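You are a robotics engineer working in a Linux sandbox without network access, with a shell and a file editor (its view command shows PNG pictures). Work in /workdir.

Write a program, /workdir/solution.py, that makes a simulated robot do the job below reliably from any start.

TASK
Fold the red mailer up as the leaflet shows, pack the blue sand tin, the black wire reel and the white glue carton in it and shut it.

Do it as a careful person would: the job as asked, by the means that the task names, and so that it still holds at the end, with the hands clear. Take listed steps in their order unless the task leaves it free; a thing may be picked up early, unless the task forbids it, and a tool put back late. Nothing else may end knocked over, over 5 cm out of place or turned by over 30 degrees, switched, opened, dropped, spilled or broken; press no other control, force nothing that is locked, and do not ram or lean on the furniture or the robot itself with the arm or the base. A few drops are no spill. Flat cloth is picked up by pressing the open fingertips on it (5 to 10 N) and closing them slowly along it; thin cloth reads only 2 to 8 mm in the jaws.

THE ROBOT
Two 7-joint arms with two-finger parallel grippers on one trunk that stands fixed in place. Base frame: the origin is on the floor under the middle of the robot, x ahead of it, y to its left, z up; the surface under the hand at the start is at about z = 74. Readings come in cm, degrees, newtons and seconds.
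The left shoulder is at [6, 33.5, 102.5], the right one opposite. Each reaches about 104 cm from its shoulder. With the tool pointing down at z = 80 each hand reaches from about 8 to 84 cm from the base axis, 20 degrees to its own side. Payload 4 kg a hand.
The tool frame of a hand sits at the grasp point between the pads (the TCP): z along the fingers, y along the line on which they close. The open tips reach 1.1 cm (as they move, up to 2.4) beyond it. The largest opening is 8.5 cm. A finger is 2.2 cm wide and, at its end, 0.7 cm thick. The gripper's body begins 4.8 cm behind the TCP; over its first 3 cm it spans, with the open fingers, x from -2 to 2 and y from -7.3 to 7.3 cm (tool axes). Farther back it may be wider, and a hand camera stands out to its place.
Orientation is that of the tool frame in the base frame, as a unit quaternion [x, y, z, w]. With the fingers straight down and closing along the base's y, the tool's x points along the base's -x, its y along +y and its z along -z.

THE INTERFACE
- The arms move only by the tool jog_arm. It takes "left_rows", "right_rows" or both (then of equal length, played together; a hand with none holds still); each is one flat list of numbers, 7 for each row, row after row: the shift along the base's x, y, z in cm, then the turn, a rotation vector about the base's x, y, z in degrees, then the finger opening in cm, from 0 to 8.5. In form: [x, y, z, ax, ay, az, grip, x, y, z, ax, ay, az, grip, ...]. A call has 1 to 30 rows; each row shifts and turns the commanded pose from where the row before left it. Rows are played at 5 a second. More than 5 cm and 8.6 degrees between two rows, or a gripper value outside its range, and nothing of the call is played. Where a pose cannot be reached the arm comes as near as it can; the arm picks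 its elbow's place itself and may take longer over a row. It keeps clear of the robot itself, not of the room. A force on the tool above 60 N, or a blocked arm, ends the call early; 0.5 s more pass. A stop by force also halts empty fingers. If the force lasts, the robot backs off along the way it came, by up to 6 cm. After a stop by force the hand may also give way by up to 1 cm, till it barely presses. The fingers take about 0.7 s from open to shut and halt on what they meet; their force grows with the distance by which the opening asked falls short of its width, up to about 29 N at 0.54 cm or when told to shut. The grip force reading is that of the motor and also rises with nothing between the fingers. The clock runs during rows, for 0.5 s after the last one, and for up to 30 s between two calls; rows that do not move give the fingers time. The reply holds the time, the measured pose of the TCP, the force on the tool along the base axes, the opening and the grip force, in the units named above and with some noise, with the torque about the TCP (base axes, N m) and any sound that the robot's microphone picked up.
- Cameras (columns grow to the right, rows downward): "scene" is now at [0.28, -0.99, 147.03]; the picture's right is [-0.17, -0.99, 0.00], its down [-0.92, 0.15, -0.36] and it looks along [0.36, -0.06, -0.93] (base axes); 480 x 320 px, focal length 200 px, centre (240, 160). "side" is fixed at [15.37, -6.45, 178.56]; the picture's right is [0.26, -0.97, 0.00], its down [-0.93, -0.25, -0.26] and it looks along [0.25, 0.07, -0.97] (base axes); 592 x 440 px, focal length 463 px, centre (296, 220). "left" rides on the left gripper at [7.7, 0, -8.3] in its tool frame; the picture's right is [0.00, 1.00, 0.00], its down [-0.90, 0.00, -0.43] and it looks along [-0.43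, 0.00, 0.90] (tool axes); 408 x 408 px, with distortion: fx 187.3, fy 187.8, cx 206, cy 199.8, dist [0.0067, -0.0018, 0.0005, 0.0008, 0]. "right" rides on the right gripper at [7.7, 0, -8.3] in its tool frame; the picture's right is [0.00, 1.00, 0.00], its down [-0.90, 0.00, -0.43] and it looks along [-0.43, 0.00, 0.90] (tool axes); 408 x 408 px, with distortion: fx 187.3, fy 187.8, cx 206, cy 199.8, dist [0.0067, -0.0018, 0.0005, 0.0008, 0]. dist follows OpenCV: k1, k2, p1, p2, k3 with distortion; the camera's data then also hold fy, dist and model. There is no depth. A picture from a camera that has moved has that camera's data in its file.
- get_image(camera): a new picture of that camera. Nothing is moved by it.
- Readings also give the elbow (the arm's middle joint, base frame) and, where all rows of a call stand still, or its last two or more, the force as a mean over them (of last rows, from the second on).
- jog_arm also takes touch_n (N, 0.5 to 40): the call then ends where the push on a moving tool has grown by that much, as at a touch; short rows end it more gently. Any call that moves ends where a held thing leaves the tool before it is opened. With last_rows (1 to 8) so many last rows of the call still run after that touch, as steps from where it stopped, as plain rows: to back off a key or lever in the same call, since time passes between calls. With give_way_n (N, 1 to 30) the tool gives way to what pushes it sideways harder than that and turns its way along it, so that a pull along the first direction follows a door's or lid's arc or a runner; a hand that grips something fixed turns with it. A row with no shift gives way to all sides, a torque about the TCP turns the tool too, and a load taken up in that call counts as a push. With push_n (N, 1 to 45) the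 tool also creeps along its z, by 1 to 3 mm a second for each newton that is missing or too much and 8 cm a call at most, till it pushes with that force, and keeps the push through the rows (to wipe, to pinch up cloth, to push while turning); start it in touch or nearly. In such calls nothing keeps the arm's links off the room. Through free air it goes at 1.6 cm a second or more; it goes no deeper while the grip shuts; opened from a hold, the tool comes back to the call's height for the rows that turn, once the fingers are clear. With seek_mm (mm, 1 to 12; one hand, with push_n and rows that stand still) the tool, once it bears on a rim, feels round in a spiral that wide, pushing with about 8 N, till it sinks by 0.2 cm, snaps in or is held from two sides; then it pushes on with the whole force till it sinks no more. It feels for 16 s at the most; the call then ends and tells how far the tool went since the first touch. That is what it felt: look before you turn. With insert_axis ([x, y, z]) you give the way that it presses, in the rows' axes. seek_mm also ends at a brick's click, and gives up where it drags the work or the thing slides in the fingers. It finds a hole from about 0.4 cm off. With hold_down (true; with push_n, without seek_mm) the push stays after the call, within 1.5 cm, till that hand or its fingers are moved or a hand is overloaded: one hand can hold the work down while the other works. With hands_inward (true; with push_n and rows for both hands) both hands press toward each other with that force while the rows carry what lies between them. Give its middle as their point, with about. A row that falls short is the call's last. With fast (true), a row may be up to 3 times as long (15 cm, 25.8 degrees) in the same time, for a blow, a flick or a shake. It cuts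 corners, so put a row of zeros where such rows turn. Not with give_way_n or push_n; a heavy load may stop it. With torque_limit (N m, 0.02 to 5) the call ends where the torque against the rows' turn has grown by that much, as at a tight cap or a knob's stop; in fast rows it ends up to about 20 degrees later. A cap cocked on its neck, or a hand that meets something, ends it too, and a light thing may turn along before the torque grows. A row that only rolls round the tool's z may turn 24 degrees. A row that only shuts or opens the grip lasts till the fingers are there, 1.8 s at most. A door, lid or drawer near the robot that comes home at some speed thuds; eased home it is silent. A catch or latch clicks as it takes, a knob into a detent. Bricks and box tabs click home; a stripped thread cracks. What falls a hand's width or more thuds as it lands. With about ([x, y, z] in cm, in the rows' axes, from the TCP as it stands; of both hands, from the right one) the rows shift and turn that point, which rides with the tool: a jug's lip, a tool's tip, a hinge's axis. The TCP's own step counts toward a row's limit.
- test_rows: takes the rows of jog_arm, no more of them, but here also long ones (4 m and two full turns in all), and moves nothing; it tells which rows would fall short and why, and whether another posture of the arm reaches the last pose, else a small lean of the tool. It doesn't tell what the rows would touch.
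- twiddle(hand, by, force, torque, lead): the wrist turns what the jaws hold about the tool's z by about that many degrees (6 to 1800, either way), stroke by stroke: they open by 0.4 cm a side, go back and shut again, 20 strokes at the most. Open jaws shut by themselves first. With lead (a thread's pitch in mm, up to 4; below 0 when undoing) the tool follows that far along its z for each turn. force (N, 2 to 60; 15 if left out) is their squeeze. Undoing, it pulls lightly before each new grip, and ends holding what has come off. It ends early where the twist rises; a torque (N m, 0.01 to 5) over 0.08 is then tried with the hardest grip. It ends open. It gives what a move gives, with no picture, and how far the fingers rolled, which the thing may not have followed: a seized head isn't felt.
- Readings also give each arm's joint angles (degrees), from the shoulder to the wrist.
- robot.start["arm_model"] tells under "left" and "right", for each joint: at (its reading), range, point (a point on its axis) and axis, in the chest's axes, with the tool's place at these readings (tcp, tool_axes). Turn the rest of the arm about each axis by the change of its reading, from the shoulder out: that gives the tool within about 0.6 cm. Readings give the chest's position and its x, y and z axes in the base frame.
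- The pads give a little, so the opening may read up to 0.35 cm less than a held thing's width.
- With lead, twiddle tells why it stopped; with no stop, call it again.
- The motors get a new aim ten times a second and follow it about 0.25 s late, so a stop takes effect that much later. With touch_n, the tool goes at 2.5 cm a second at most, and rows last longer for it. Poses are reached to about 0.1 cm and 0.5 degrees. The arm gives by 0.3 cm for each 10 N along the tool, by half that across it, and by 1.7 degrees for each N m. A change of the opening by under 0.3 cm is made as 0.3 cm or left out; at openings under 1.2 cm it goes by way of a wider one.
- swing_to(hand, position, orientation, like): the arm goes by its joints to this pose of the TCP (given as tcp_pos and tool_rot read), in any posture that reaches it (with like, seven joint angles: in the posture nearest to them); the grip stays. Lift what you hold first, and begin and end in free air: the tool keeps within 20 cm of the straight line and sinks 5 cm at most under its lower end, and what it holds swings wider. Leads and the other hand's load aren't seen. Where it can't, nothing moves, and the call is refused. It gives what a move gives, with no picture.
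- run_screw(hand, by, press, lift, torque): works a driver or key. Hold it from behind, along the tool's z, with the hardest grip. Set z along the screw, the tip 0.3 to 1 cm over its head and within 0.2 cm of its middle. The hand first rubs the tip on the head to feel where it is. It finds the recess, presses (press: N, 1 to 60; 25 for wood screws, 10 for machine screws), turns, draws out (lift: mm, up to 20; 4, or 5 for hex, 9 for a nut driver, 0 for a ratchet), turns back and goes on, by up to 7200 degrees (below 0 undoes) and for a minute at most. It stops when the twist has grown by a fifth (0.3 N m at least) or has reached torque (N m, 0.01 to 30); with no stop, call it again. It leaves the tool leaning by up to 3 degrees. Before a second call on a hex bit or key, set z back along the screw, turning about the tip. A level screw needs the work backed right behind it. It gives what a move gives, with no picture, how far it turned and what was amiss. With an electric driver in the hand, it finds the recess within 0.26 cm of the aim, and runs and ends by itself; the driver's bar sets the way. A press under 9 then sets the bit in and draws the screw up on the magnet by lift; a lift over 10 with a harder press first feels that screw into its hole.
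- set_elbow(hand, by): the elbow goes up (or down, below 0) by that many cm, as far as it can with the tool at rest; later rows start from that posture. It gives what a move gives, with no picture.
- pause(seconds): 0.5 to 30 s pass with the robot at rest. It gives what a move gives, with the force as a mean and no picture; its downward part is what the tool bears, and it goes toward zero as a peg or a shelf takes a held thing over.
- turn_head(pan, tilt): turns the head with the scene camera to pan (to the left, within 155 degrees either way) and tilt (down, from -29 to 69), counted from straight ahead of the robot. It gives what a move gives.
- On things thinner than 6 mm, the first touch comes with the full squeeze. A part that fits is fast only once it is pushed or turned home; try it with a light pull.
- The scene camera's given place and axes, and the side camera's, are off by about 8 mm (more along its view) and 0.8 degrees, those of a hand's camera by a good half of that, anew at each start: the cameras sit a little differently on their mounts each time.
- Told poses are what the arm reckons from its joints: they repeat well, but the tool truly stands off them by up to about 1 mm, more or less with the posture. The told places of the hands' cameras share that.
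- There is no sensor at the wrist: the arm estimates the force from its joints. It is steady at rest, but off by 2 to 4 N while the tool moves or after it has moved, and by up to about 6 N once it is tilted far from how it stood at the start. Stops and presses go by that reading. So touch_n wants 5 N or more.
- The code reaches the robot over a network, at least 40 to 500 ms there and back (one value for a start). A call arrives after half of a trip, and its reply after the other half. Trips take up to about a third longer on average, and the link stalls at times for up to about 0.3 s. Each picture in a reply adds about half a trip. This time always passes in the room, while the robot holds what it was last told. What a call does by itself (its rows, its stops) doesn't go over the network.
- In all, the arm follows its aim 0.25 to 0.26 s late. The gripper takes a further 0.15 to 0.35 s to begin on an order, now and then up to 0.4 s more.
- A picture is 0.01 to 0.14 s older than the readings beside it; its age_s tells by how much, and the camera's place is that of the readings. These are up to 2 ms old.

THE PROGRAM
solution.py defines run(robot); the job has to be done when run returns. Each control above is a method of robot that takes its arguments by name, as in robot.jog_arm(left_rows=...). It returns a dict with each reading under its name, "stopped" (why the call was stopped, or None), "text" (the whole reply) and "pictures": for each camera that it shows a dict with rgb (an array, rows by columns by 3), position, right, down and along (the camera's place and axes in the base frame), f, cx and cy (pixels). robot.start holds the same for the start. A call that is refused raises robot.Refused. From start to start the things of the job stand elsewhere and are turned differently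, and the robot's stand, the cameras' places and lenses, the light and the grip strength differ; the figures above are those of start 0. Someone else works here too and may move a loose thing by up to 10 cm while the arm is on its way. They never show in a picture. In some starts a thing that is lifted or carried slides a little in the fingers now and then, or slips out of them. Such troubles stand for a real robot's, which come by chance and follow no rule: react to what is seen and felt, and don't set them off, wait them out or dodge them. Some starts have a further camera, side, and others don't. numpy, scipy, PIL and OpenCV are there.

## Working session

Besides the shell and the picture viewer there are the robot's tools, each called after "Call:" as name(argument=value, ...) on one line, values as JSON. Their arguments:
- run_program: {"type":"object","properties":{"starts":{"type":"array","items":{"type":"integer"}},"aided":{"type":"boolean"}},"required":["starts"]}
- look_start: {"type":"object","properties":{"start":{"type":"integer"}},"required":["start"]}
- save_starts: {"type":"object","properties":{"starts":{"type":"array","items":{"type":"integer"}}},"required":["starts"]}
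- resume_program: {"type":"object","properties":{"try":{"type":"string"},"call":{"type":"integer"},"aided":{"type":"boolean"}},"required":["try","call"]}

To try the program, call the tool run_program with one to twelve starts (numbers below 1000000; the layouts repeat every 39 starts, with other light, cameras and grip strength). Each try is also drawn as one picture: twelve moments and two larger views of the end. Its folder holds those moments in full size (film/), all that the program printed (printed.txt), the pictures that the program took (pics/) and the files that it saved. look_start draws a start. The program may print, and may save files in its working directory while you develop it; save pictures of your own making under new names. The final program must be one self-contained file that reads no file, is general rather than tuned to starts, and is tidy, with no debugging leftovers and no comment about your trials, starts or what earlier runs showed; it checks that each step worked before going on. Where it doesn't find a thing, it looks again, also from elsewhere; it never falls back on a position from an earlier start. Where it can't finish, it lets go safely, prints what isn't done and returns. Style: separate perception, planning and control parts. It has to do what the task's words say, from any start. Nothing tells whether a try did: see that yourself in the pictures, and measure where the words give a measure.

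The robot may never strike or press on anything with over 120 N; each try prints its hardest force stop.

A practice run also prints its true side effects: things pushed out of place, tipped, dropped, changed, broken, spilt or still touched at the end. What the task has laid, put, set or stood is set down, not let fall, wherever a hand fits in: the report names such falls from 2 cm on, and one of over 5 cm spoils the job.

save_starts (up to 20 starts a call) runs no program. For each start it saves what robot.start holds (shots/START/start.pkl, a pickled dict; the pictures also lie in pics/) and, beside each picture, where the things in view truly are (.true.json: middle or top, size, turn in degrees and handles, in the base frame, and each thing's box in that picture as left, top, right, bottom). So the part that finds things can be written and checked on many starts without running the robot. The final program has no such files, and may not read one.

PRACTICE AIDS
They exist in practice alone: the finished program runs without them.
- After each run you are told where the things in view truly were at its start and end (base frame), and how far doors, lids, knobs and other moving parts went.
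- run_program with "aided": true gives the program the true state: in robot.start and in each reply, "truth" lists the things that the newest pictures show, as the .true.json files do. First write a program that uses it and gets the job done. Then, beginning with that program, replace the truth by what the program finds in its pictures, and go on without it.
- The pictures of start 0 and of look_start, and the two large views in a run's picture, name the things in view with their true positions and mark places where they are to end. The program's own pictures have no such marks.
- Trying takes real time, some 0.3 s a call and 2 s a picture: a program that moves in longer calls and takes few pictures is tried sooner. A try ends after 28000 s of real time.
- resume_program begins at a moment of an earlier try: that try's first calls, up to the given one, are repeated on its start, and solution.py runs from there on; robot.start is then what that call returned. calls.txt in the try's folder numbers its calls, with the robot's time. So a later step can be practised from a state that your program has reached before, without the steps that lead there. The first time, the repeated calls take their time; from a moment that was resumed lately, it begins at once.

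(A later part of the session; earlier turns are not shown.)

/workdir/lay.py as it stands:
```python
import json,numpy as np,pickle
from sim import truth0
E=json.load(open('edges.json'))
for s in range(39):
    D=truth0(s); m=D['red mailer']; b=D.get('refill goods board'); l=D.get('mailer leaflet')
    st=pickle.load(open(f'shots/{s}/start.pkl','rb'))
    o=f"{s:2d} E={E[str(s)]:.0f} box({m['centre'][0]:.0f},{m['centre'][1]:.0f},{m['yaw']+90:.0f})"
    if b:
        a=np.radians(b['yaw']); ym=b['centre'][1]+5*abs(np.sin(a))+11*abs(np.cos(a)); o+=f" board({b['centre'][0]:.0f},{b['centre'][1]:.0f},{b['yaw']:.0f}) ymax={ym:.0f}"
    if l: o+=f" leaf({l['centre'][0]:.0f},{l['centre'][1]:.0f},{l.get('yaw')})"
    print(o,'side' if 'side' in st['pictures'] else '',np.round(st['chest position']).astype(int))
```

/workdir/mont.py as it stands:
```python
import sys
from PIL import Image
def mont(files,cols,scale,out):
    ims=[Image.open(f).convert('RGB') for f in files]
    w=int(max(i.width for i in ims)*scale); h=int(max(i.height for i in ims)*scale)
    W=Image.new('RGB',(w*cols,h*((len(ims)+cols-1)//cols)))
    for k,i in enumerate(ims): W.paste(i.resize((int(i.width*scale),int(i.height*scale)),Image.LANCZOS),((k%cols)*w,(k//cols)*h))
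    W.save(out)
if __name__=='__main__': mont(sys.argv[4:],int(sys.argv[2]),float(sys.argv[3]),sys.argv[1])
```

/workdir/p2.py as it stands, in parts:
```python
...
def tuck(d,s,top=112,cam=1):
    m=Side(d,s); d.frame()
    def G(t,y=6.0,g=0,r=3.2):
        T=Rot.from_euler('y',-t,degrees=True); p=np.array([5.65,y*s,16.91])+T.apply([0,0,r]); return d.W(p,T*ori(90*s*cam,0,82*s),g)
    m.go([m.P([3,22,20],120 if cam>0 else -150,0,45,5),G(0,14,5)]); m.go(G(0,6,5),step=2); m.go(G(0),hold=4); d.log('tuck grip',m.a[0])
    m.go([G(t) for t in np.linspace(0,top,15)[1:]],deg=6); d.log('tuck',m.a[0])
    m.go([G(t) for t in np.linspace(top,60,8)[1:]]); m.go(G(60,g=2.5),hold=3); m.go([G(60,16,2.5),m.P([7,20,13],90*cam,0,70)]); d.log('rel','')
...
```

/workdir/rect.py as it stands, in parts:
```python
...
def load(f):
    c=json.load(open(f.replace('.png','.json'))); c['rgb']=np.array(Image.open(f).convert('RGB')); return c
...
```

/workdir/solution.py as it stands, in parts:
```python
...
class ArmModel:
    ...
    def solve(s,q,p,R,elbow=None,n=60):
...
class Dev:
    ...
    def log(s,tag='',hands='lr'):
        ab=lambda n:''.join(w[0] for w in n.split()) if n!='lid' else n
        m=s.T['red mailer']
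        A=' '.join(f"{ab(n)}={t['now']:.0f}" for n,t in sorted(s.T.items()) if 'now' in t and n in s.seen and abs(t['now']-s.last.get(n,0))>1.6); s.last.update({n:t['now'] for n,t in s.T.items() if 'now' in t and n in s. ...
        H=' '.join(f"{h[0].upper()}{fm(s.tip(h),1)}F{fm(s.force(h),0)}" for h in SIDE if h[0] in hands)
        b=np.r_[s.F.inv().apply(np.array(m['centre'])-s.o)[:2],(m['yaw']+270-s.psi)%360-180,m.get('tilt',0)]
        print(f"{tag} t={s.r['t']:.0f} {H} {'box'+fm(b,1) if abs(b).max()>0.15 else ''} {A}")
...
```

View /workdir/runs/023_start38/film.png

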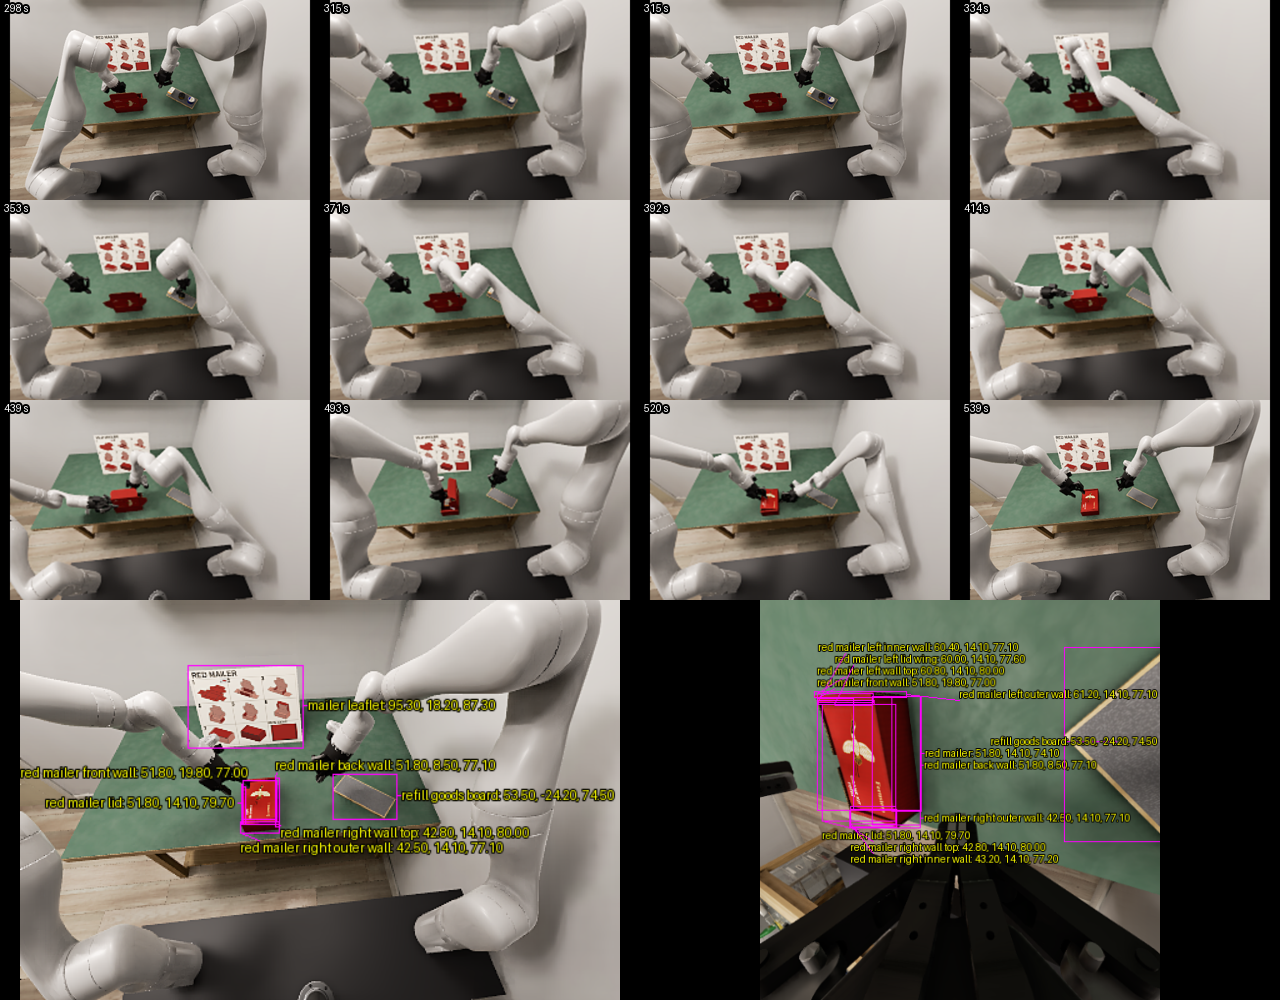

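```bash
cd /workdir
cp p2.py p2_worked.py; head -20 runs/023_start38/printed.txt | cut -c1-250; ls runs/023_start38/pics | head -30
```

```text
start t=315 L(-2.2,-21.7,15.0)F(2,0,3) R(-1.5,22.4,15.1)F(1,0,0)  lfe=90 liw=93 low=90 lwt=87 rbe=90 rfe=90 riw=99 row=90 rwt=81
['red mailer', 'blue sand tin', 'inside', 'black wire reel', 'white glue carton', 'right lid wing', 'left lid wing', 'right wall top', 'left wall top', 'right outer wall', 'right front ear', 'right inner wall', 'left outer wall', 'left front ear', 'r
blue sand tin 5.02 21.9
 load [-1.6, 2.3, -1.0]
elbow right (35,-8,120) (42,65,19,33,-30,90,-29) 329 right hand out of reach, approached as far as the arm can: row 1
elbow right (30,-3,120) (52,65,32,36,-42,90,-31) 338 right hand out of reach, approached as far as the arm can: row 1
set t=343 R(2.4,-3.8,1.7)F(-1,0,2)  bw=89 fw=90 lbe=90
elbow right (30,-4,120) (51,64,28,36,-39,89,-32) 346 right hand out of reach, approached as far as the arm can: row 1
  in box (2.3,-3.7,1.8) 0
black wire reel 4.79 18.5
 load [-1.2, 0.1, -1.4]
elbow right (35,-8,121) (42,64,20,34,-23,95,-30) 365 right hand out of reach, approached as far as the arm can: row 1
set t=371 R(2.4,2.6,1.4)F(1,-1,0)  
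elbow right (32,-6,122) (48,62,16,38,-20,91,-36) 374 right hand out of reach, approached as far as the arm can: row 1
  in box (2.3,2.6,1.6) 0
white glue carton 6.53 17.4
 load [0.2, 0.4, 0.0]
set t=392 R(-2.8,0.0,1.5)F(2,0,1)  
  in box (-2.7,-0.1,1.6) 0
hold t=400 R(-5.7,2.0,3.5)F(1,-1,2)  
156_side.json
156_side.png
157_scene.json
157_scene.png
158_right.json
158_right.png
159_scene.json
159_scene.png
160_side.json
160_side.png
252_side.json
252_side.png
272_left.json
272_left.png
273_side.json
273_side.png
274_right.json
274_right.png
```

```bash
cd /workdir; python3 lay.py | cut -c1-160; python3 mont.py v/m.png 3 1.3 runs/023_start38/pics/158_right.png runs/023_start38/pics/272_left.png runs/023_start38/pics/274_right.png; cat runs/023_start38/pics/158_right.json | head -c 900
```

```text
 0 E=20 box(34,18,22) board(34,-25,176) ymax=-14 leaf(76,20,-92.0) side [  0   0 102]
 1 E=38 box(50,18,18) board(54,-22,-174) ymax=-10 side [  0   0 102]
 2 E=50 box(63,14,4) side [  0   0 102]
 3 E=29 box(43,3,-8) board(44,-28,-63) ymax=-19 side [  0   0 102]
 4 E=30 box(42,12,-33) board(43,-25,-144) ymax=-13 side [  0   0 102]
 5 E=49 box(60,14,13) board(66,-23,93) ymax=-18 side [  0   0 102]
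 6 E=42 box(52,14,-9) board(63,-25,170) ymax=-13 side [  0   0 102]
 7 E=39 box(50,17,-15) side [  0   0 102]
 8 E=20 box(30,5,0) leaf(76,11,-90.0) side [  0   0 102]
 9 E=26 box(36,6,-11) leaf(81,8,-89.0) side [  0   0 102]
10 E=24 box(39,12,20) board(38,-17,64) ymax=-8 side [  0   0 102]
11 E=20 box(34,13,18) board(39,-17,-88) ymax=-12 leaf(75,13,-91.0) side [  0   0 102]
12 E=29 box(45,14,17) board(41,-22,152) ymax=-10 side [  0   0 102]
13 E=19 box(32,16,-2) board(33,-20,178) ymax=-9 leaf(76,13,-91.0) side [  0   0 102]
14 E=28 box(44,16,4) board(42,-21,173) ymax=-10 side [  0   0 102]
15 E=40 box(53,12,20) board(49,-23,-174) ymax=-11 side [  0   0 102]
16 E=24 box(40,1,23) side [  0   0 102]
17 E=38 box(52,8,-30) side [  0   0 102]
18 E=29 box(43,19,-5) board(45,-26,100) ymax=-19 side [  0   0 102]
19 E=24 box(39,13,-35) board(43,-26,140) ymax=-15 side [  0   0 102]
20 E=26 box(40,8,-5) board(44,-32,-14) ymax=-20 side [  0   0 102]
21 E=29 box(45,12,19) board(44,-20,98) ymax=-13 side [  0   0 102]
22 E=20 box(33,15,6) board(37,-15,-67) ymax=-6 leaf(75,10,-90.0) side [  0   0 102]
23 E=29 box(45,16,11) side [  0   0 102]
24 E=40 box(53,14,-24) board(49,-22,-178) ymax=-11 side [  0   0 102]
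25 E=30 box(45,18,20) board(40,-24,-158) ymax=-12 side [  0   0 102]
26 E=19 box(35,17,5) board(34,-16,94) ymax=-11 leaf(75,14,-90.0) side [  0   0 102]
27 E=28 box(44,11,-34) board(53,-22,-179) ymax=-11 side [  0   0 102]
28 E=50 box(62,15,-14) board(64,-22,144) ymax=-11 side [  0   0 102]
29 E=19 box(34,10,-16) leaf(76,11,-87.0) side [  0   0 102]
30 E=28 box(40,4,5) board(48,-25,-96) ymax=-19 side [  0   0 102]
31 E=20 box(33,9,-4) board(35,-20,78) ymax=-13 leaf(76,14,-91.0) side [  0   0 102]
32 E=40 box(49,17,-8) board(63,-22,-13) ymax=-10 side [  0   0 102]
33 E=24 box(36,19,-22) board(41,-21,176) ymax=-10 leaf(80,14,-90.0) side [  0   0 102]
34 E=51 box(63,10,-26) board(67,-25,8) ymax=-14 side [  0   0 102]
35 E=19 box(32,10,-33) board(37,-20,77) ymax=-12 side [  0   0 102]
36 E=25 box(35,-1,20) board(44,-30,88) ymax=-25 side [  0   0 102]
37 E=20 box(34,11,29) board(35,-19,-93) ymax=-14 side [  0   0 102]
38 E=40 box(55,11,6) board(54,-24,-40) ymax=-13 side [  0   0 102]
{"position": [59.7, -13.64, 98.53], "right": [-0.5079, -0.834, -0.216], "down": [-0.7754, 0.3333, 0.5364], "along": [-0.3753, 0.4399, -0.8159], "f": 187.3, "cx": 206.0, "cy": 199.8, "fy": 187.8, "dist": [0.0067, -0.0018, 0.0005, 0.0008, 0], "model": "radial", "age_s": 0.027}
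```

View /workdir/v/m.png

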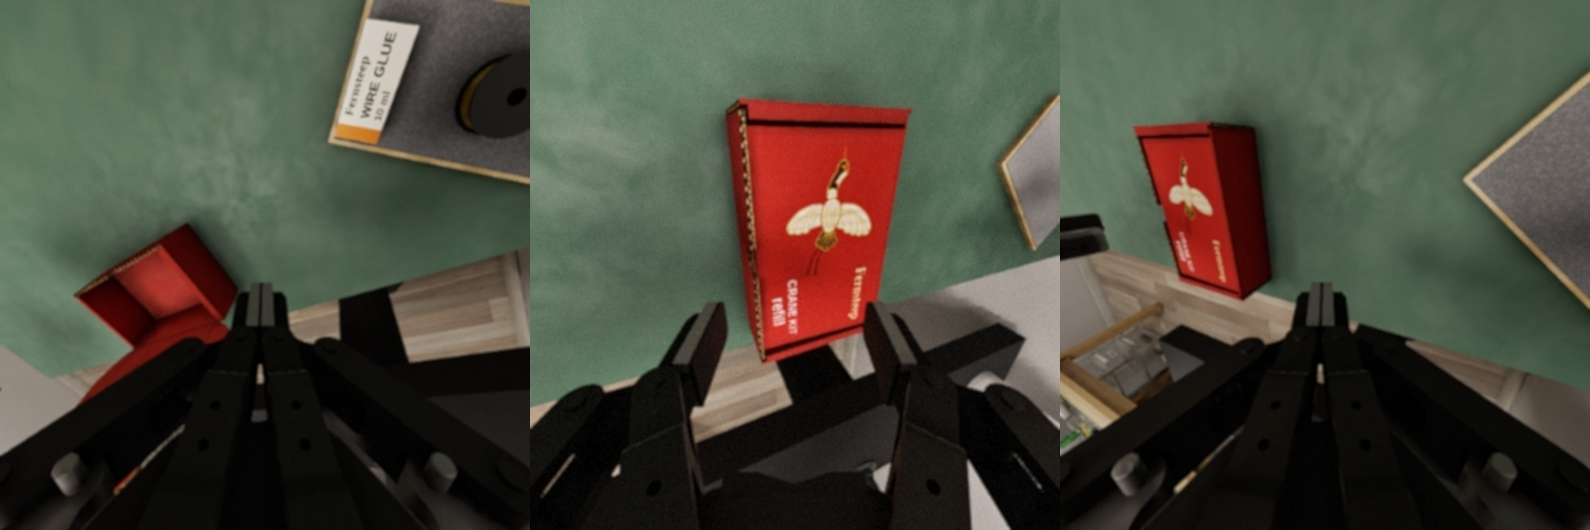

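```bash
cd /workdir; python3 - <<'E'
import pickle,numpy as np
for i in range(39):
    s=pickle.load(open(f'shots/{i}/start.pkl','rb'))
    print(i,*[np.round(s[k]).astype(int).tolist() for k in ('left_tcp_pos','left_joint angles','right_tcp_pos','right_joint angles','right_elbow','head pan, tilt')],'side' in s['pictures'],s['pictures']['left']['rgb'].shape[:2],round(s['pictures']['left']['f']))
print(s['arm_model']['left']['range'])
E
python3 mont.py v/m.png 4 1.0 shots/{1,5,10,18,22,26,31,35}/pics/000_right.png
```

```text
0 [53, 13, 102] [-1, 34, -43, 73, 23, 81, 140] [49, -23, 107] [-21, 27, -55, 79, 22, 85, 147] [23, -40, 140] [-10, 69] True (408, 408) 187
1 [51, 18, 98] [-9, 33, -45, 84, 23, 73, 142] [50, -21, 99] [-16, 31, -49, 87, 24, 73, 144] [26, -39, 139] [-4, 67] True (408, 408) 187
2 [52, 17, 98] [-4, 32, -38, 83, 20, 72, 144] [48, -25, 107] [-25, 26, -56, 81, 21, 84, 149] [22, -41, 141] [11, 60] True (408, 408) 187
3 [45, 9, 104] [17, 23, -22, 79, 9, 79, 140] [45, -31, 108] [-48, 33, -86, 87, 33, 90, 142] [20, -50, 138] [-19, 69] True (408, 408) 187
4 [52, 15, 100] [4, 30, -28, 79, 14, 75, 148] [46, -29, 105] [-27, 19, -46, 89, 14, 78, 161] [17, -40, 142] [-13, 61] True (408, 408) 187
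5 [50, 22, 105] [-15, 26, -46, 81, 18, 81, 149] [58, -37, 98] [24, 38, 53, 77, -30, 80, -152] [30, -23, 135] [4, 51] True (408, 408) 187
6 [44, 13, 107] [-2, 22, -45, 80, 16, 83, 137] [48, -26, 108] [-27, 25, -57, 81, 21, 86, 151] [21, -42, 141] [-3, 53] True (408, 408) 187
7 [52, 15, 100] [-3, 34, -43, 77, 23, 77, 140] [43, -16, 107] [-7, 19, -44, 86, 13, 81, 143] [19, -35, 142] [-5, 56] True (408, 408) 187
8 [53, 12, 98] [6, 35, -31, 76, 18, 74, 142] [52, -36, 104] [30, 26, 53, 82, -21, 82, -157] [23, -24, 140] [-6, 65] True (408, 408) 187
9 [52, 15, 102] [5, 30, -28, 75, 14, 78, 148] [50, -41, 104] [30, 28, 65, 85, -26, 83, -145] [24, -23, 139] [-2, 63] True (408, 408) 187
10 [43, 16, 107] [-11, 20, -50, 85, 15, 82, 140] [55, -31, 100] [33, 33, 52, 82, -26, 78, -159] [26, -21, 138] [-21, 69] True (408, 408) 187
11 [52, 15, 101] [0, 32, -36, 76, 18, 78, 144] [52, -25, 99] [-20, 32, -48, 85, 24, 74, 150] [26, -41, 138] [-19, 68] True (408, 408) 187
12 [53, 14, 103] [1, 32, -38, 72, 20, 82, 142] [48, -26, 103] [-27, 26, -56, 88, 22, 78, 149] [22, -42, 140] [-15, 62] True (408, 408) 187
13 [51, 18, 100] [-10, 33, -48, 82, 25, 75, 141] [51, -20, 102] [-15, 31, -52, 82, 24, 79, 143] [26, -39, 139] [-1, 66] True (408, 408) 187
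14 [44, 13, 105] [4, 21, -35, 84, 12, 79, 141] [46, -28, 105] [-27, 19, -46, 89, 14, 78, 160] [18, -40, 142] [-2, 61] True (408, 408) 187
15 [43, 16, 108] [-11, 19, -50, 84, 15, 84, 141] [54, -31, 99] [-21, 31, -38, 82, 19, 73, 162] [26, -41, 139] [-1, 55] True (408, 408) 187
16 [38, 2, 99] [42, 22, -4, 90, 2, 68, 134] [48, -47, 104] [18, 25, 57, 86, -21, 81, -141] [24, -28, 140] [-34, 60] True (408, 408) 187
17 [53, 11, 99] [8, 35, -31, 74, 18, 76, 142] [48, -26, 105] [-27, 25, -56, 85, 21, 81, 150] [21, -42, 141] [-16, 61] True (408, 408) 187
18 [51, 18, 101] [-3, 29, -35, 81, 17, 75, 148] [46, -29, 102] [-25, 19, -41, 94, 13, 72, 162] [18, -39, 142] [1, 59] True (408, 408) 187
19 [53, 13, 99] [6, 33, -30, 77, 16, 74, 144] [48, -35, 104] [37, 22, 58, 90, -19, 79, -158] [19, -24, 141] [2, 62] True (408, 408) 187
20 [53, 11, 97] [8, 35, -30, 76, 17, 73, 142] [50, -42, 98] [20, 27, 48, 93, -21, 70, -147] [24, -27, 140] [-18, 53] True (408, 408) 187
21 [45, 11, 105] [8, 22, -31, 82, 11, 80, 140] [49, -23, 100] [-23, 32, -58, 88, 28, 75, 142] [26, -42, 138] [4, 59] True (408, 408) 187
22 [50, 20, 101] [-11, 29, -42, 84, 20, 75, 147] [52, -16, 97] [-6, 35, -44, 82, 25, 73, 139] [29, -36, 137] [-4, 63] True (408, 408) 187
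23 [51, 19, 100] [-8, 29, -39, 84, 19, 73, 147] [49, -24, 105] [-24, 27, -56, 83, 22, 82, 148] [22, -41, 140] [-10, 60] True (408, 408) 187
24 [44, 12, 105] [1, 23, -41, 82, 15, 80, 138] [54, -31, 100] [-23, 32, -41, 80, 21, 76, 161] [26, -42, 138] [-8, 58] True (408, 408) 187
25 [50, 22, 106] [-1, 21, -23, 79, 8, 81, 158] [49, -24, 104] [-24, 28, -57, 85, 24, 80, 146] [23, -42, 140] [-6, 60] True (408, 408) 187
26 [51, 20, 105] [-5, 26, -35, 77, 14, 81, 151] [49, -23, 103] [-22, 29, -55, 85, 24, 78, 146] [24, -41, 140] [2, 65] True (408, 408) 187
27 [44, 13, 105] [-1, 23, -43, 84, 16, 79, 138] [47, -27, 103] [-22, 21, -43, 90, 15, 75, 157] [20, -39, 142] [8, 61] True (408, 408) 187
28 [44, 12, 108] [10, 20, -28, 78, 9, 84, 143] [48, -25, 101] [-26, 27, -55, 90, 23, 75, 148] [23, -42, 140] [-5, 51] True (408, 408) 187
29 [52, 17, 101] [2, 28, -27, 80, 12, 76, 150] [58, -36, 98] [25, 39, 53, 77, -31, 79, -152] [31, -22, 135] [-10, 64] True (408, 408) 187
30 [53, 13, 103] [7, 31, -28, 72, 14, 80, 146] [58, -37, 99] [24, 37, 53, 76, -29, 80, -152] [30, -23, 136] [-1, 59] True (408, 408) 187
31 [53, 14, 102] [1, 33, -39, 73, 20, 81, 142] [47, -28, 107] [-27, 20, -48, 85, 15, 82, 158] [18, -40, 142] [-13, 64] True (408, 408) 187
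32 [42, 18, 107] [-2, 15, -32, 88, 8, 80, 149] [49, -24, 106] [-24, 27, -58, 82, 23, 84, 147] [23, -42, 140] [-4, 56] True (408, 408) 187
33 [52, 14, 100] [1, 33, -37, 77, 20, 77, 142] [43, -17, 107] [-11, 18, -47, 86, 13, 82, 143] [18, -36, 143] [-13, 61] True (408, 408) 187
34 [44, 13, 106] [-2, 22, -43, 84, 15, 80, 138] [47, -27, 102] [-22, 21, -42, 90, 15, 74, 157] [20, -39, 142] [-1, 51] True (408, 408) 187
35 [45, 11, 105] [11, 21, -27, 82, 10, 79, 142] [50, -34, 98] [29, 24, 44, 94, -18, 69, -162] [22, -25, 141] [-3, 65] True (408, 408) 187
36 [38, -1, 100] [44, 23, -4, 86, 2, 71, 132] [30, -35, 97] [-106, -30, -67, 124, -29, 71, -128] [11, -12, 139] [-7, 59] True (408, 408) 187
37 [45, 10, 107] [14, 22, -25, 77, 9, 83, 141] [46, -29, 105] [-28, 18, -45, 90, 13, 78, 162] [17, -40, 143] [-3, 69] True (408, 408) 187
38 [51, 20, 103] [-13, 30, -49, 80, 23, 80, 144] [57, -40, 98] [27, 43, 67, 80, -39, 83, -141] [32, -21, 133] [-6, 55] True (408, 408) 187
[[-175.0, 175.0], [-126.0, 126.0], [-175.0, 175.0], [2.0, 145.0], [-175.0, 175.0], [-117.0, 117.0], [-175.0, 175.0]]
```

View /workdir/v/m.png

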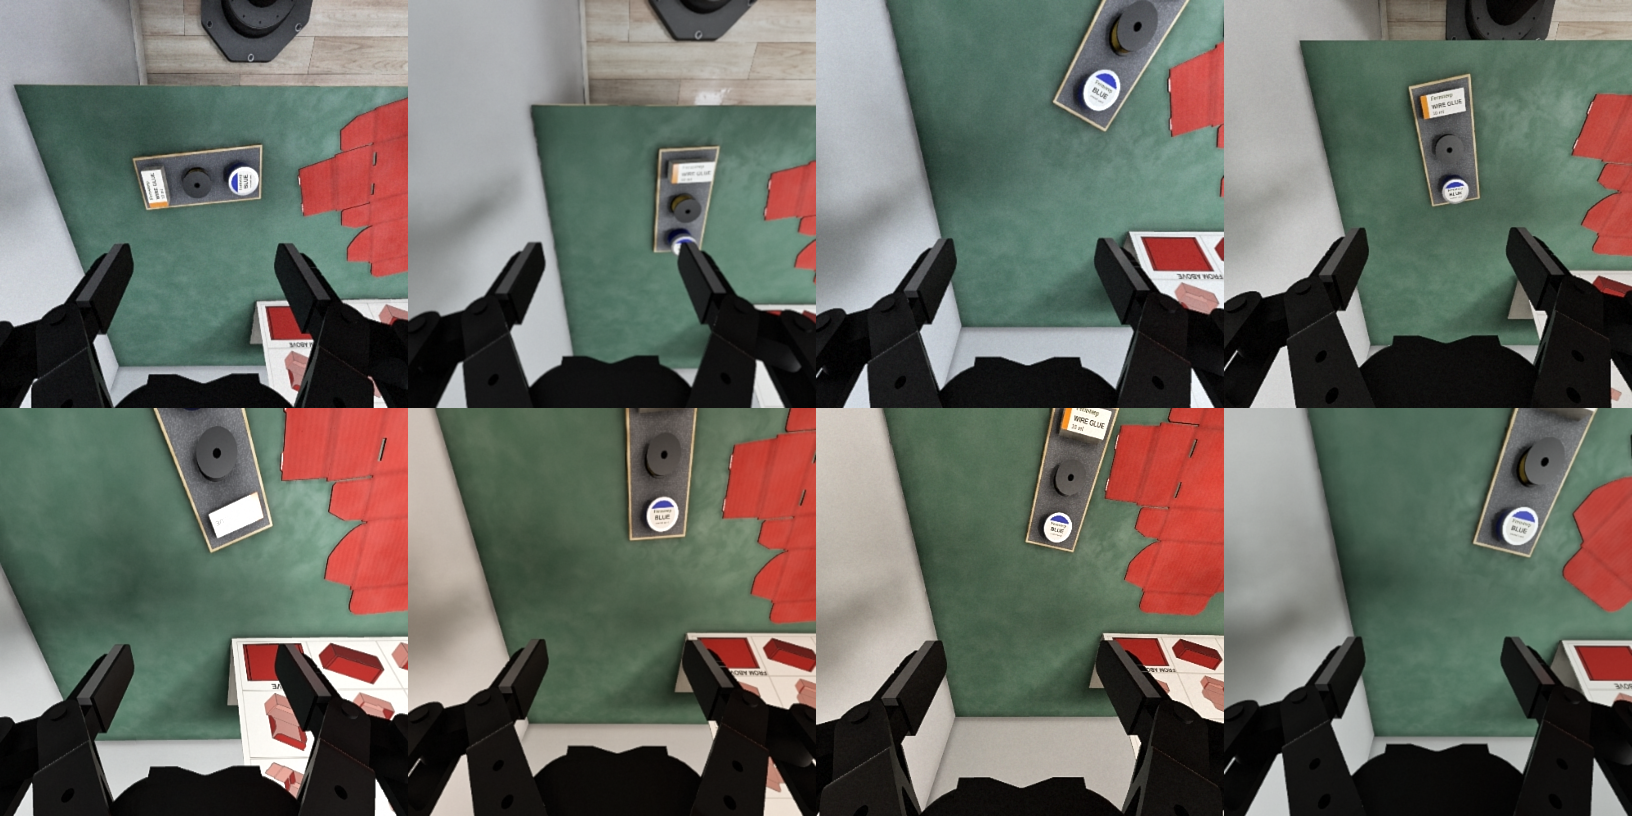

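```bash
mkdir -p /workdir/src; cd /workdir
cat > src/a_head.py <<'E'
"""Folds the red mailer up, packs the tin, the reel and the carton in it, and shuts it.

The parts: the things (shapes and frames), perception (pictures to places and fold angles),
planning (places to paths), control (paths to rows), and the job (steps, checks and repeats).
Lengths are in cm, angles in degrees, forces in N.
"""
from collections import namedtuple

import cv2
import numpy as np
from scipy.spatial.transform import Rotation

# ======================================================================================
# The things
# ======================================================================================

X, Y, Z = np.eye(3)
HANDS = {'left': 1, 'right': -1}
OTHER = {'left': 'right', 'right': 'left'}
TABLE = 74.0

# The mailer's die-cut, in its own frame: origin under the middle of the base, x toward the lid.
CARD = 0.28
SKIN = CARD / 2
DEPTH, WIDTH = 5.65, 9.33           # half sizes of the base
END_WALL, SIDE_WALL, WALL_TOP, INNER_WALL = 5.8, 5.8, 0.67, 5.55
EAR_CREASE, WING_CREASE = 9.0, 8.21
LID, TUCK = 10.96, 5.08
RIM = SKIN + END_WALL               # height of the lid's crease when the walls stand
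FLAP_REACH = 22.3                   # of the flat side flaps, from the middle of the base
LID_REACH = 28.6                    # of the flat lid with its tuck flap

Panel = namedtuple('Panel', 'parent outline hinge axis')
Item = namedtuple('Item', 'length width height round')
GOODS = {'blue sand tin': Item(5.0, 5.0, 3.1, True),
         'black wire reel': Item(4.8, 4.8, 2.6, True),
         'white glue carton': Item(6.6, 3.2, 2.6, False)}
BOARD = 1.0                         # thickness of the board that the goods come on


class Trouble(Exception):
    """A step didn't go as planned."""


def cos_sin(angle):
    return np.cos(np.radians(angle)), np.sin(np.radians(angle))


def turn_about(axis, angle=1.0):
    """The rotation matrix for a turn about an axis, or for a rotation vector."""
    return cv2.Rodrigues(np.radians(angle) * np.asarray(axis, float))[0]


def turn_between(start, goal):
    """The rotation vector that takes one orientation to another."""
    return Rotation.from_matrix(goal @ start.T).as_rotvec(degrees=True)


def wrapped(angle):
    return (angle + 180) % 360 - 180


def die_cut():
    """The panels of the blank, parents first. A positive angle folds a panel up."""
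    def strip(x0, x1, y0, y1):
        return np.array([(x0, y0), (x1, y0), (x1, y1), (x0, y1)])

    lid = DEPTH + END_WALL
    tuck = lid + LID
    top = WIDTH + SIDE_WALL
    inner = top + WALL_TOP
    ear = np.array([(5.98, 9.0), (11.27, 9.0), (11.27, 11.8), (9.7, 14.15), (5.98, 14.15)])
    wing = np.array([(11.8, 8.21), (12.4, 9.7), (13.7, 11.3), (15.2, 12.4), (16.8, 13.1), (20.1, 13.1),
                     (21.75, 8.21)])
    half_tuck = np.array([(0, 7.65), (3.6, 7.65), (4.65, 7.2), (TUCK, 6.1)]) + (tuck, 0)
    inner_wall = np.array([(-5.3, 0), (5.3, 0), (5.05, INNER_WALL), (-5.05, INNER_WALL)]) + (0, inner)
    panels = {
        'base': Panel(None, strip(-DEPTH, DEPTH, -WIDTH, WIDTH), None, None),
        'front wall': Panel('base', strip(-lid, -DEPTH, -EAR_CREASE, EAR_CREASE), -DEPTH * X, Y),
        'back wall': Panel('base', strip(DEPTH, lid, -EAR_CREASE, EAR_CREASE), DEPTH * X, -Y),
        'lid': Panel('back wall', strip(lid, tuck, -WING_CREASE, WING_CREASE), lid * X, -Y),
        'tuck flap': Panel('lid', np.vstack([half_tuck, half_tuck[::-1] * (1, -1)]), tuck * X, -Y)}
    for side, sign in HANDS.items():
        for name, parent, outline, crease in (
                ('front ear', 'front wall', ear * (-1, 1), EAR_CREASE),
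                ('back ear', 'back wall', ear, EAR_CREASE),
                ('lid wing', 'lid', wing, WING_CREASE),
                ('outer wall', 'base', strip(-DEPTH, DEPTH, WIDTH, top), WIDTH),
                ('wall top', f'{side} outer wall', strip(-5.3, 5.3, top, inner), top),
                ('inner wall', f'{side} wall top', inner_wall, inner)):
            panels[f'{side} {name}'] = Panel(parent, outline * (1, sign), crease * sign * Y, sign * X)
    return panels


PANELS = die_cut()
FOLDS = list(PANELS)[1:]


def place_panels(mailer):
    """The axes and origins of all panels, for a mailer given by x, y, heading and fold angles."""
    placed = {'base': (turn_about(Z, mailer['heading']), np.array([mailer['x'], mailer['y'], TABLE + SKIN]))}
    for name in FOLDS:
        panel = PANELS[name]
        axes, origin = placed[panel.parent]
        folded = axes @ turn_about(panel.axis, mailer[name])
        placed[name] = folded, origin + (axes - folded) @ panel.hinge
    return [np.array(part) for part in zip(*placed.values())]


E
cat > src/b_see.py <<'E'
# ======================================================================================
# Perception
# ======================================================================================

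PRISMS = [np.array([(x, y, z) for x, y in panel.outline for z in (-SKIN, SKIN)]) for panel in PANELS.values()]
CORNERS = np.vstack(PRISMS)
CORNER_PANEL = np.repeat(np.arange(len(PRISMS)), [len(prism) for prism in PRISMS])
PANEL_STARTS = np.cumsum([len(prism) for prism in PRISMS])[:-1]
PLACE = {'x': 2.0, 'y': 2.0, 'heading': 6.0}

Room = namedtuple('Room', 'near far right left')
Found = namedtuple('Found', 'place heading score')


def mount_keys(camera):
    """The names of a camera's mounting errors: three shifts and three turns."""
    return [(camera, i) for i in range(6)]


def sample(image, pixels):
    """The image's values at these (column, row) places; zero outside it."""
    pixels = np.clip(pixels - 0.5, -1e4, 1e4).astype(np.float32)
    return cv2.remap(image, pixels[..., 0], pixels[..., 1], cv2.INTER_LINEAR)


class View:
    """A picture with its camera, and what the colour of each pixel tells."""

    def __init__(self, camera, picture):
        self.camera = camera
        self.place = np.array(picture['position'], float)
        self.axes = Rotation.from_matrix([picture[key] for key in ('right', 'down', 'along')]).as_matrix()
        self.focal = np.array([picture['f'], picture.get('fy', picture['f'])])
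        self.centre = np.array([picture['cx'], picture['cy']])
        self.distortion = picture.get('dist') or [0.0] * 5
        self.rgb = cv2.GaussianBlur(np.asarray(picture['rgb'], np.float32)[..., :3], (0, 0), 0.7)
        r, g, b = cv2.split(self.rgb)
        red = (r - g > 0.28 * (r + g) + 4) & (g - b < 0.12 * (r + g) + 2)
        table = (g > 1.12 * r + 4) & (g > 1.03 * b)
        dark = self.rgb.max(axis=2) < 48
        self.redness = r - g
        self.table = table.astype(np.float32)
        self.card = np.select([red, table, dark], [1.0, -1.0, 0.0], -0.4).astype(np.float32)
        self.clear = np.ones_like(r)
        if camera in HANDS:
            self.clear[int(self.centre[1] + 0.19 * self.focal[1]):] = 0     # the fingers' part of the picture

    def project(self, points, mounts):
        """Where points of the base frame lie in the picture, given the camera's mounting errors."""
        error = np.array([mounts.get(key, 0.0) for key in mount_keys(self.camera)])
        seen = (points - self.place) @ (turn_about(error[3:]) @ self.axes).T + error[:3]
        u, v = (np.clip(seen[..., i] / np.maximum(seen[..., 2], 0.5), -3, 3) for i in (0, 1))
        k1, k2, p1, p2, k3 = self.distortion
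        r2 = np.minimum(u * u + v * v, 3.0)
        radial = 1 + r2 * (k1 + r2 * (k2 + r2 * k3))
        bent = np.stack([u * radial + 2 * p1 * u * v + p2 * (r2 + 2 * u * u),
                         v * radial + 2 * p2 * u * v + p1 * (r2 + 2 * v * v)], axis=-1)
        return bent * self.focal + self.centre

    def ground_point(self, pixel, height):
        """About where the ray through a pixel meets a level plane."""
        ray = np.append((pixel - self.centre) / self.focal, 1) @ self.axes
        return self.place + ray * (height - self.place[2]) / min(ray[2], -0.1)


def on_panels(placed, panel, local):
    axes, origins = placed
    return np.einsum('nij,nj->ni', axes[panel], local) + origins[panel]


def silhouette(view, mailer, placed):
    """The mask of the modelled mailer in a view, and each panel's corners with their hull."""
    mask = np.zeros(view.card.shape, np.uint8)
    pixels = view.project(on_panels(placed, CORNER_PANEL, CORNERS), mailer).astype(np.float32)
    hulls = []
    for corners in np.split(pixels, PANEL_STARTS):
        hull = cv2.convexHull(corners, returnPoints=False).ravel()
        cv2.fillConvexPoly(mask, ((corners[hull] - 0.5) * 8).round().astype(np.int32), 1, shift=3)
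        hulls.append((corners, hull))
    return mask, hulls


def overlap(views, mailer):
    """How much red the modelled mailer covers, less what else it covers, in pixels."""
    placed = place_panels(mailer)
    return sum(float(view.card[silhouette(view, mailer, placed)[0] > 0].sum()) for view in views)


def match_outline(view, mailer, span):
    """Points of the model's outline, each with the red edge found within span pixels across it.

    Returns their panels, places on the panels, normals and edge pixels, and how many could have shown.
    """
    placed = place_panels(mailer)
    mask, hulls = silhouette(view, mailer, placed)
    panel, local, normal = [], [], []
    for i, (corners, hull) in enumerate(hulls):
        for a, b in zip(hull, np.roll(hull, -1)):
            along = corners[b] - corners[a]
            count = min(int(np.hypot(*along) / 3), 60)
            for share in (np.arange(count) + 0.5) / max(count, 1):
                panel.append(i)
                local.append(PRISMS[i][a] + share * (PRISMS[i][b] - PRISMS[i][a]))
                normal.append(np.array([along[1], -along[0]]) / np.hypot(*along))
    panel, local, normal = np.array(panel, int), np.reshape(local, (-1, 3)), np.reshape(normal, (-1, 2))
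    if len(panel) == 0:
        return panel, local, normal, normal, 0
    pixels = view.project(on_panels(placed, panel, local), mailer)
    steps = np.arange(-span - 2.5, span + 3, 0.5)
    lines = pixels[:, None] + steps[:, None] * normal[:, None]
    beside = (steps >= 2) & (steps <= 4)
    card, redness = sample(view.card, lines), sample(view.redness, lines)
    could_show = ((sample(mask, lines)[:, beside].max(axis=1) == 0)
                  & (np.abs(card[:, np.abs(steps) == 3]).min(axis=1) > 0.2))
    fall = redness[:, :-2] - redness[:, 2:]
    before, here, after = fall[:, 3:-5], fall[:, 4:-4], fall[:, 5:-3]
    edge = (card[:, :-10] > 0.5) & (card[:, 10:] < -0.2) & (here >= before) & (here > after) & (here > 6)
    best = np.arange(len(panel)), np.argmax(np.where(edge, here, 0), axis=1)
    curve = np.minimum(before[best] - 2 * here[best] + after[best], -1e-3)
    offset = steps[5:-5][best[1]] + 0.25 * (before[best] - after[best]) / curve
    keep = could_show & edge.any(axis=1)
    found = pixels + offset[:, None] * normal
    return panel[keep], local[keep], normal[keep], found[keep], int(could_show.sum())


def fit_outline(views, mailer, doubts, spans=(7, 5, 3, 2, 2)):
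    """Fits the values named in doubts (name: standard deviation) to the red edges in the views.

    Returns the fitted mailer and the share of its outline that lies on such an edge.
    """
    names, sigma = list(doubts), np.array(list(doubts.values()))
    start = np.array([mailer.get(name, 0.0) for name in names])
    change = np.zeros(len(names))

    def changed(by):
        return {**mailer, **dict(zip(names, start + by * sigma))}

    def misses(by):
        model = changed(by)
        placed = place_panels(model)
        return np.concatenate([((view.project(on_panels(placed, panel, local), model) - found) * normal).sum(axis=1)
                               for view, (panel, local, normal, found, _) in zip(views, matches)])

    for span in spans:
        matches = [match_outline(view, changed(change), span) for view in views]
        miss = misses(change)
        slopes = np.stack([(misses(change + 0.01 * unit) - miss) / 0.01 for unit in np.eye(len(names))], axis=1)
        step = np.zeros(len(names))
        for _ in range(4):
            weights = 0.3 / (1 + ((miss + slopes @ step) / (0.3 * span)) ** 2)
            weighted = slopes.T * weights
            step = -np.linalg.solve(weighted @ slopes + np.eye(len(names)), weighted @ miss + change)
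        change = change + step
    could_show = sum(match[-1] for match in matches)
    return changed(change), np.sum(np.abs(misses(change)) < 1.5) / max(could_show, 60)


def climb(views, mailer, step):
    """Shifts and turns the model in ever smaller steps for as long as it covers more red."""
    best = overlap(views, mailer)
    while step > 0.2:
        trials = [{**mailer, name: mailer[name] + sign * step * doubt / 2}
                  for name, doubt in PLACE.items() for sign in (-1, 1)]
        scores = [overlap(views, trial) for trial in trials]
        if max(scores) > best:
            best, mailer = max(scores), trials[int(np.argmax(scores))]
        else:
            step /= 2
    return mailer


def search_mailer(views, mailer):
    """Looks for the mailer, folded as it is, round the largest red patch of each view."""
    trials = []
    for view in views:
        count, _, stats, centres = cv2.connectedComponentsWithStats((view.card > 0.5).astype(np.uint8))
        if count < 2:
            continue
        patch = centres[1 + np.argmax(stats[1:, cv2.CC_STAT_AREA])]
        for heading in range(-180, 180, 15):
            trial = {**mailer, 'x': 0.0, 'y': 0.0, 'heading': heading}
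            middle = on_panels(place_panels(trial), CORNER_PANEL, CORNERS).mean(axis=0)
            trial['x'], trial['y'], _ = view.ground_point(patch, middle[2]) - middle
            trials.append(trial)
    trials.sort(key=lambda trial: -overlap(views, trial))
    return max((climb(views, trial, 4.0) for trial in trials[:6] + [mailer]), key=lambda trial: overlap(views, trial))


def scan_folds(views, mailer, folds):
    """Tries each of these folds at all angles; a fold that doesn't show stays as it is thought to be."""
    for name in folds:
        angles = mailer[name] + np.arange(-176, 177, 4.0)
        angles = angles[(angles > -85) & (angles < 170)]
        scores = [overlap(views, {**mailer, name: angle}) - min(12 * abs(angle - mailer[name]), 90) for angle in angles]
        mailer = {**mailer, name: angles[int(np.argmax(scores))]}
    return mailer


def track_mailer(views, mailer, worked):
    """Where the mailer is now and how far the folds worked on went; also how well that fits."""
    doubts = {**PLACE, **dict.fromkeys(FOLDS, 2.0), **dict.fromkeys(worked, 8.0)}
    fits = []
    for guess in (lambda: mailer, lambda: search_mailer(views, mailer)):
        model = scan_folds(views, guess(), worked)
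        model = scan_folds(views, climb(views, model, 1.0), worked)
        fits.append(fit_outline(views, model, doubts))
        if fits[-1][1] > 0.7:
            break
    return max(fits, key=lambda fit: fit[1])


def calibrate(views, mailer):
    """Fits the cameras' mounting errors together with the place of the flat blank."""
    doubts = dict(PLACE)
    for camera in sorted({view.camera for view in views}):
        doubts.update(zip(mount_keys(camera), [0.5] * 6 if camera in HANDS else [1.0] * 6))
    return fit_outline(views, mailer, doubts, (10, 8, 6, 4, 3, 2, 2))


def level_grid(x_range, y_range, cell, height):
    x, y = np.meshgrid(np.arange(*x_range, cell), np.arange(*y_range, cell), indexing='ij')
    return np.stack([x, y, np.full_like(x, height, float)], axis=-1)


def find_room(views, mailer):
    """The limits of the bare table round the mailer: its front edge, and what stands behind and beside."""
    grid = level_grid((0.0, 120.0), (-80.0, 80.0), 0.5, TABLE)
    bare = (np.max([sample(view.table, view.project(grid, mailer)) for view in views], axis=0) > 0.5).astype(np.uint8)
    corners = (on_panels(place_panels(mailer), CORNER_PANEL, CORNERS) - grid[0, 0])[:, 1::-1] / 0.5
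    blank = np.zeros_like(bare)
    for panel in np.split(corners.round().astype(np.int32), PANEL_STARTS):
        cv2.fillConvexPoly(blank, cv2.convexHull(panel), 1)
    taken = cv2.morphologyEx(1 - (bare | blank), cv2.MORPH_OPEN, np.ones((5, 5), np.uint8)) > 0
    x, y = grid[taken][:, 0], grid[taken][:, 1]
    aside = y - mailer['y']
    near = x[(np.abs(aside) < 15) & (x < mailer['x'])].max(initial=0.0)
    far = x[(np.abs(aside) < 15) & (x > mailer['x'] + FLAP_REACH)].min(initial=120.0)
    between = (x > near + 4) & (x < min(far - 4, mailer['x'] + LID_REACH))
    return Room(near, far, y[between & (aside < 0)].max(initial=-80.0), y[between & (aside > 0)].min(initial=80.0))


def item_templates(item, cell):
    """For each heading of an item: its top's inside, and its outline's normals as three products."""
    size = int(4.2 / cell)
    x, y = np.mgrid[-size:size + 1, -size:size + 1] * cell
    for heading in [0] if item.round else range(-90, 90, 4):
        c, s = cos_sin(heading)
        outside = np.hypot(x, y) - item.length / 2 if item.round else np.maximum(
            np.abs(c * x + s * y) - item.length / 2, np.abs(c * y - s * x) - item.width / 2)
        nx, ny = np.gradient(outside, cell)
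        line = np.exp(-(outside / cell) ** 2)
        inside = (outside < -0.25).astype(float)
        yield heading, inside / inside.sum(), [line * part / line.sum() for part in (nx * nx, 2 * nx * ny, ny * ny)]


def item_scores(view, mounts, name, grid, cell):
    """How much each cell of a level grid looks like the middle of an item's top, for each heading."""
    def mean(image, kernel):
        return cv2.filter2D(image.astype(np.float32), -1, kernel / 1.0)

    pixels = view.project(grid, mounts)
    rgb, clear = sample(view.rgb, pixels), sample(view.clear, pixels) > 0.99
    r, g, b = cv2.split(rgb)
    light = np.log(np.maximum(g, b) + 10)
    gx, gy = np.gradient(cv2.GaussianBlur(light, (0, 0), 0.1 / cell), cell)
    power = gx * gx + gy * gy + 0.3 ** 2
    edges = [clear * part / power for part in (gx * gx, gx * gy, gy * gy)]
    plain = rgb.max(axis=2) - rgb.min(axis=2) < 0.22 * rgb.max(axis=2) + 6
    blue = b - np.maximum(r, g) > 0.22 * b + 8
    white = plain & (rgb.min(axis=2) > 135)
    orange = (r > 150) & (g > 0.45 * r) & (b < 0.6 * r)
    scores = []
    for _, inside, outline in item_templates(GOODS[name], cell):
        if name == 'black wire reel':
            hub = np.clip((mean(light, inside) - cv2.GaussianBlur(light, (0, 0), 0.2 / cell)) / 0.3, 0, 1)
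            looks = mean(plain & (rgb.max(axis=2) < 135), inside) * (0.4 + 0.6 * hub)
        elif name == 'blue sand tin':
            looks = np.minimum(mean(white | blue, inside) / 0.8, 1) * np.clip(mean(blue, inside) / 0.06, 0.3, 1)
        else:
            looks = np.minimum(mean(white | orange, inside) / 0.7, 1) * (1 - np.minimum(mean(blue, inside) / 0.1, 1))
        scores.append(looks * sum(mean(edge, part) for edge, part in zip(edges, outline)))
    return np.array(scores)


def find_item(views, mounts, name, x_range, y_range, cell):
    """The best place of an item's bottom in this region, on the board or at the table's level."""
    item, finds = GOODS[name], []
    headings = [template[0] for template in item_templates(item, cell)]
    for level in (TABLE + BOARD, TABLE):
        grid = level_grid(x_range, y_range, cell, level + item.height)
        scores = np.mean([item_scores(view, mounts, name, grid, cell) for view in views], axis=0)
        k, i, j = np.unravel_index(np.argmax(scores), scores.shape)
        finds.append(Found(grid[i, j] - item.height * Z, headings[k], scores[k, i, j]))
    return max(finds, key=lambda found: found.score)


E
cat > v1.py <<'E'
import pickle,time,sys,json,glob
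exec(open('src/a_head.py').read()+open('src/b_see.py').read())
def truth0(s):
    D={}
    for f in glob.glob(f'/workdir/shots/{s}/pics/*.true.json'):
        for t in json.load(open(f))['things']: D[t['name']]=t
    return D
E_=json.load(open('edges.json'))
for n in map(int,sys.argv[1:]):
    s=pickle.load(open(f'shots/{n}/start.pkl','rb')); T=truth0(n); t0=time.time()
    V=[View(c,s['pictures'][c]) for c in('scene','left','right')]
    m=search_mailer(V,dict(x=50,y=10,heading=0,**dict.fromkeys(FOLDS,0.)));m,q=calibrate(V,m); t=T['red mailer']
    r=find_room(V,m)
    out=f"{n} err {m['x']-t['centre'][0]:.2f} {m['y']-t['centre'][1]:.2f} {wrapped(m['heading']-t['yaw']-90):.1f} q={q:.2f} E={E_[str(n)]:.0f} {tuple(round(float(x)) for x in r)} {time.time()-t0:.1f}s"
    for g in GOODS:
        f=find_item(V[2:],m,g,(20,85),(-50,5),0.2)
        if g in T: t=T[g]; e=f.place-t['centre']; out+=f" | {f.score:.2f} {e[0]:.1f} {e[1]:.1f} z{f.place[2]:.0f}"+(f" {wrapped(2*(f.heading-t['yaw']))/2:.0f}" if 'carton' in g else '')
        else: out+=f" | ({f.score:.2f})"
    print(out,f'{time.time()-t0:.1f}s')
E
python3 v1.py $(seq 0 38)
```

```text
Traceback (most recent call last):
  File "/workdir/v1.py", line 11, in <module>
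    V=[View(c,s['pictures'][c]) for c in('scene','left','right')]
       ~~~~^^^^^^^^^^^^^^^^^^^^
  File "<string>", line 144, in __init__
ValueError: The truth value of an array with more than one element is ambiguous. Use a.any() or a.all()
```

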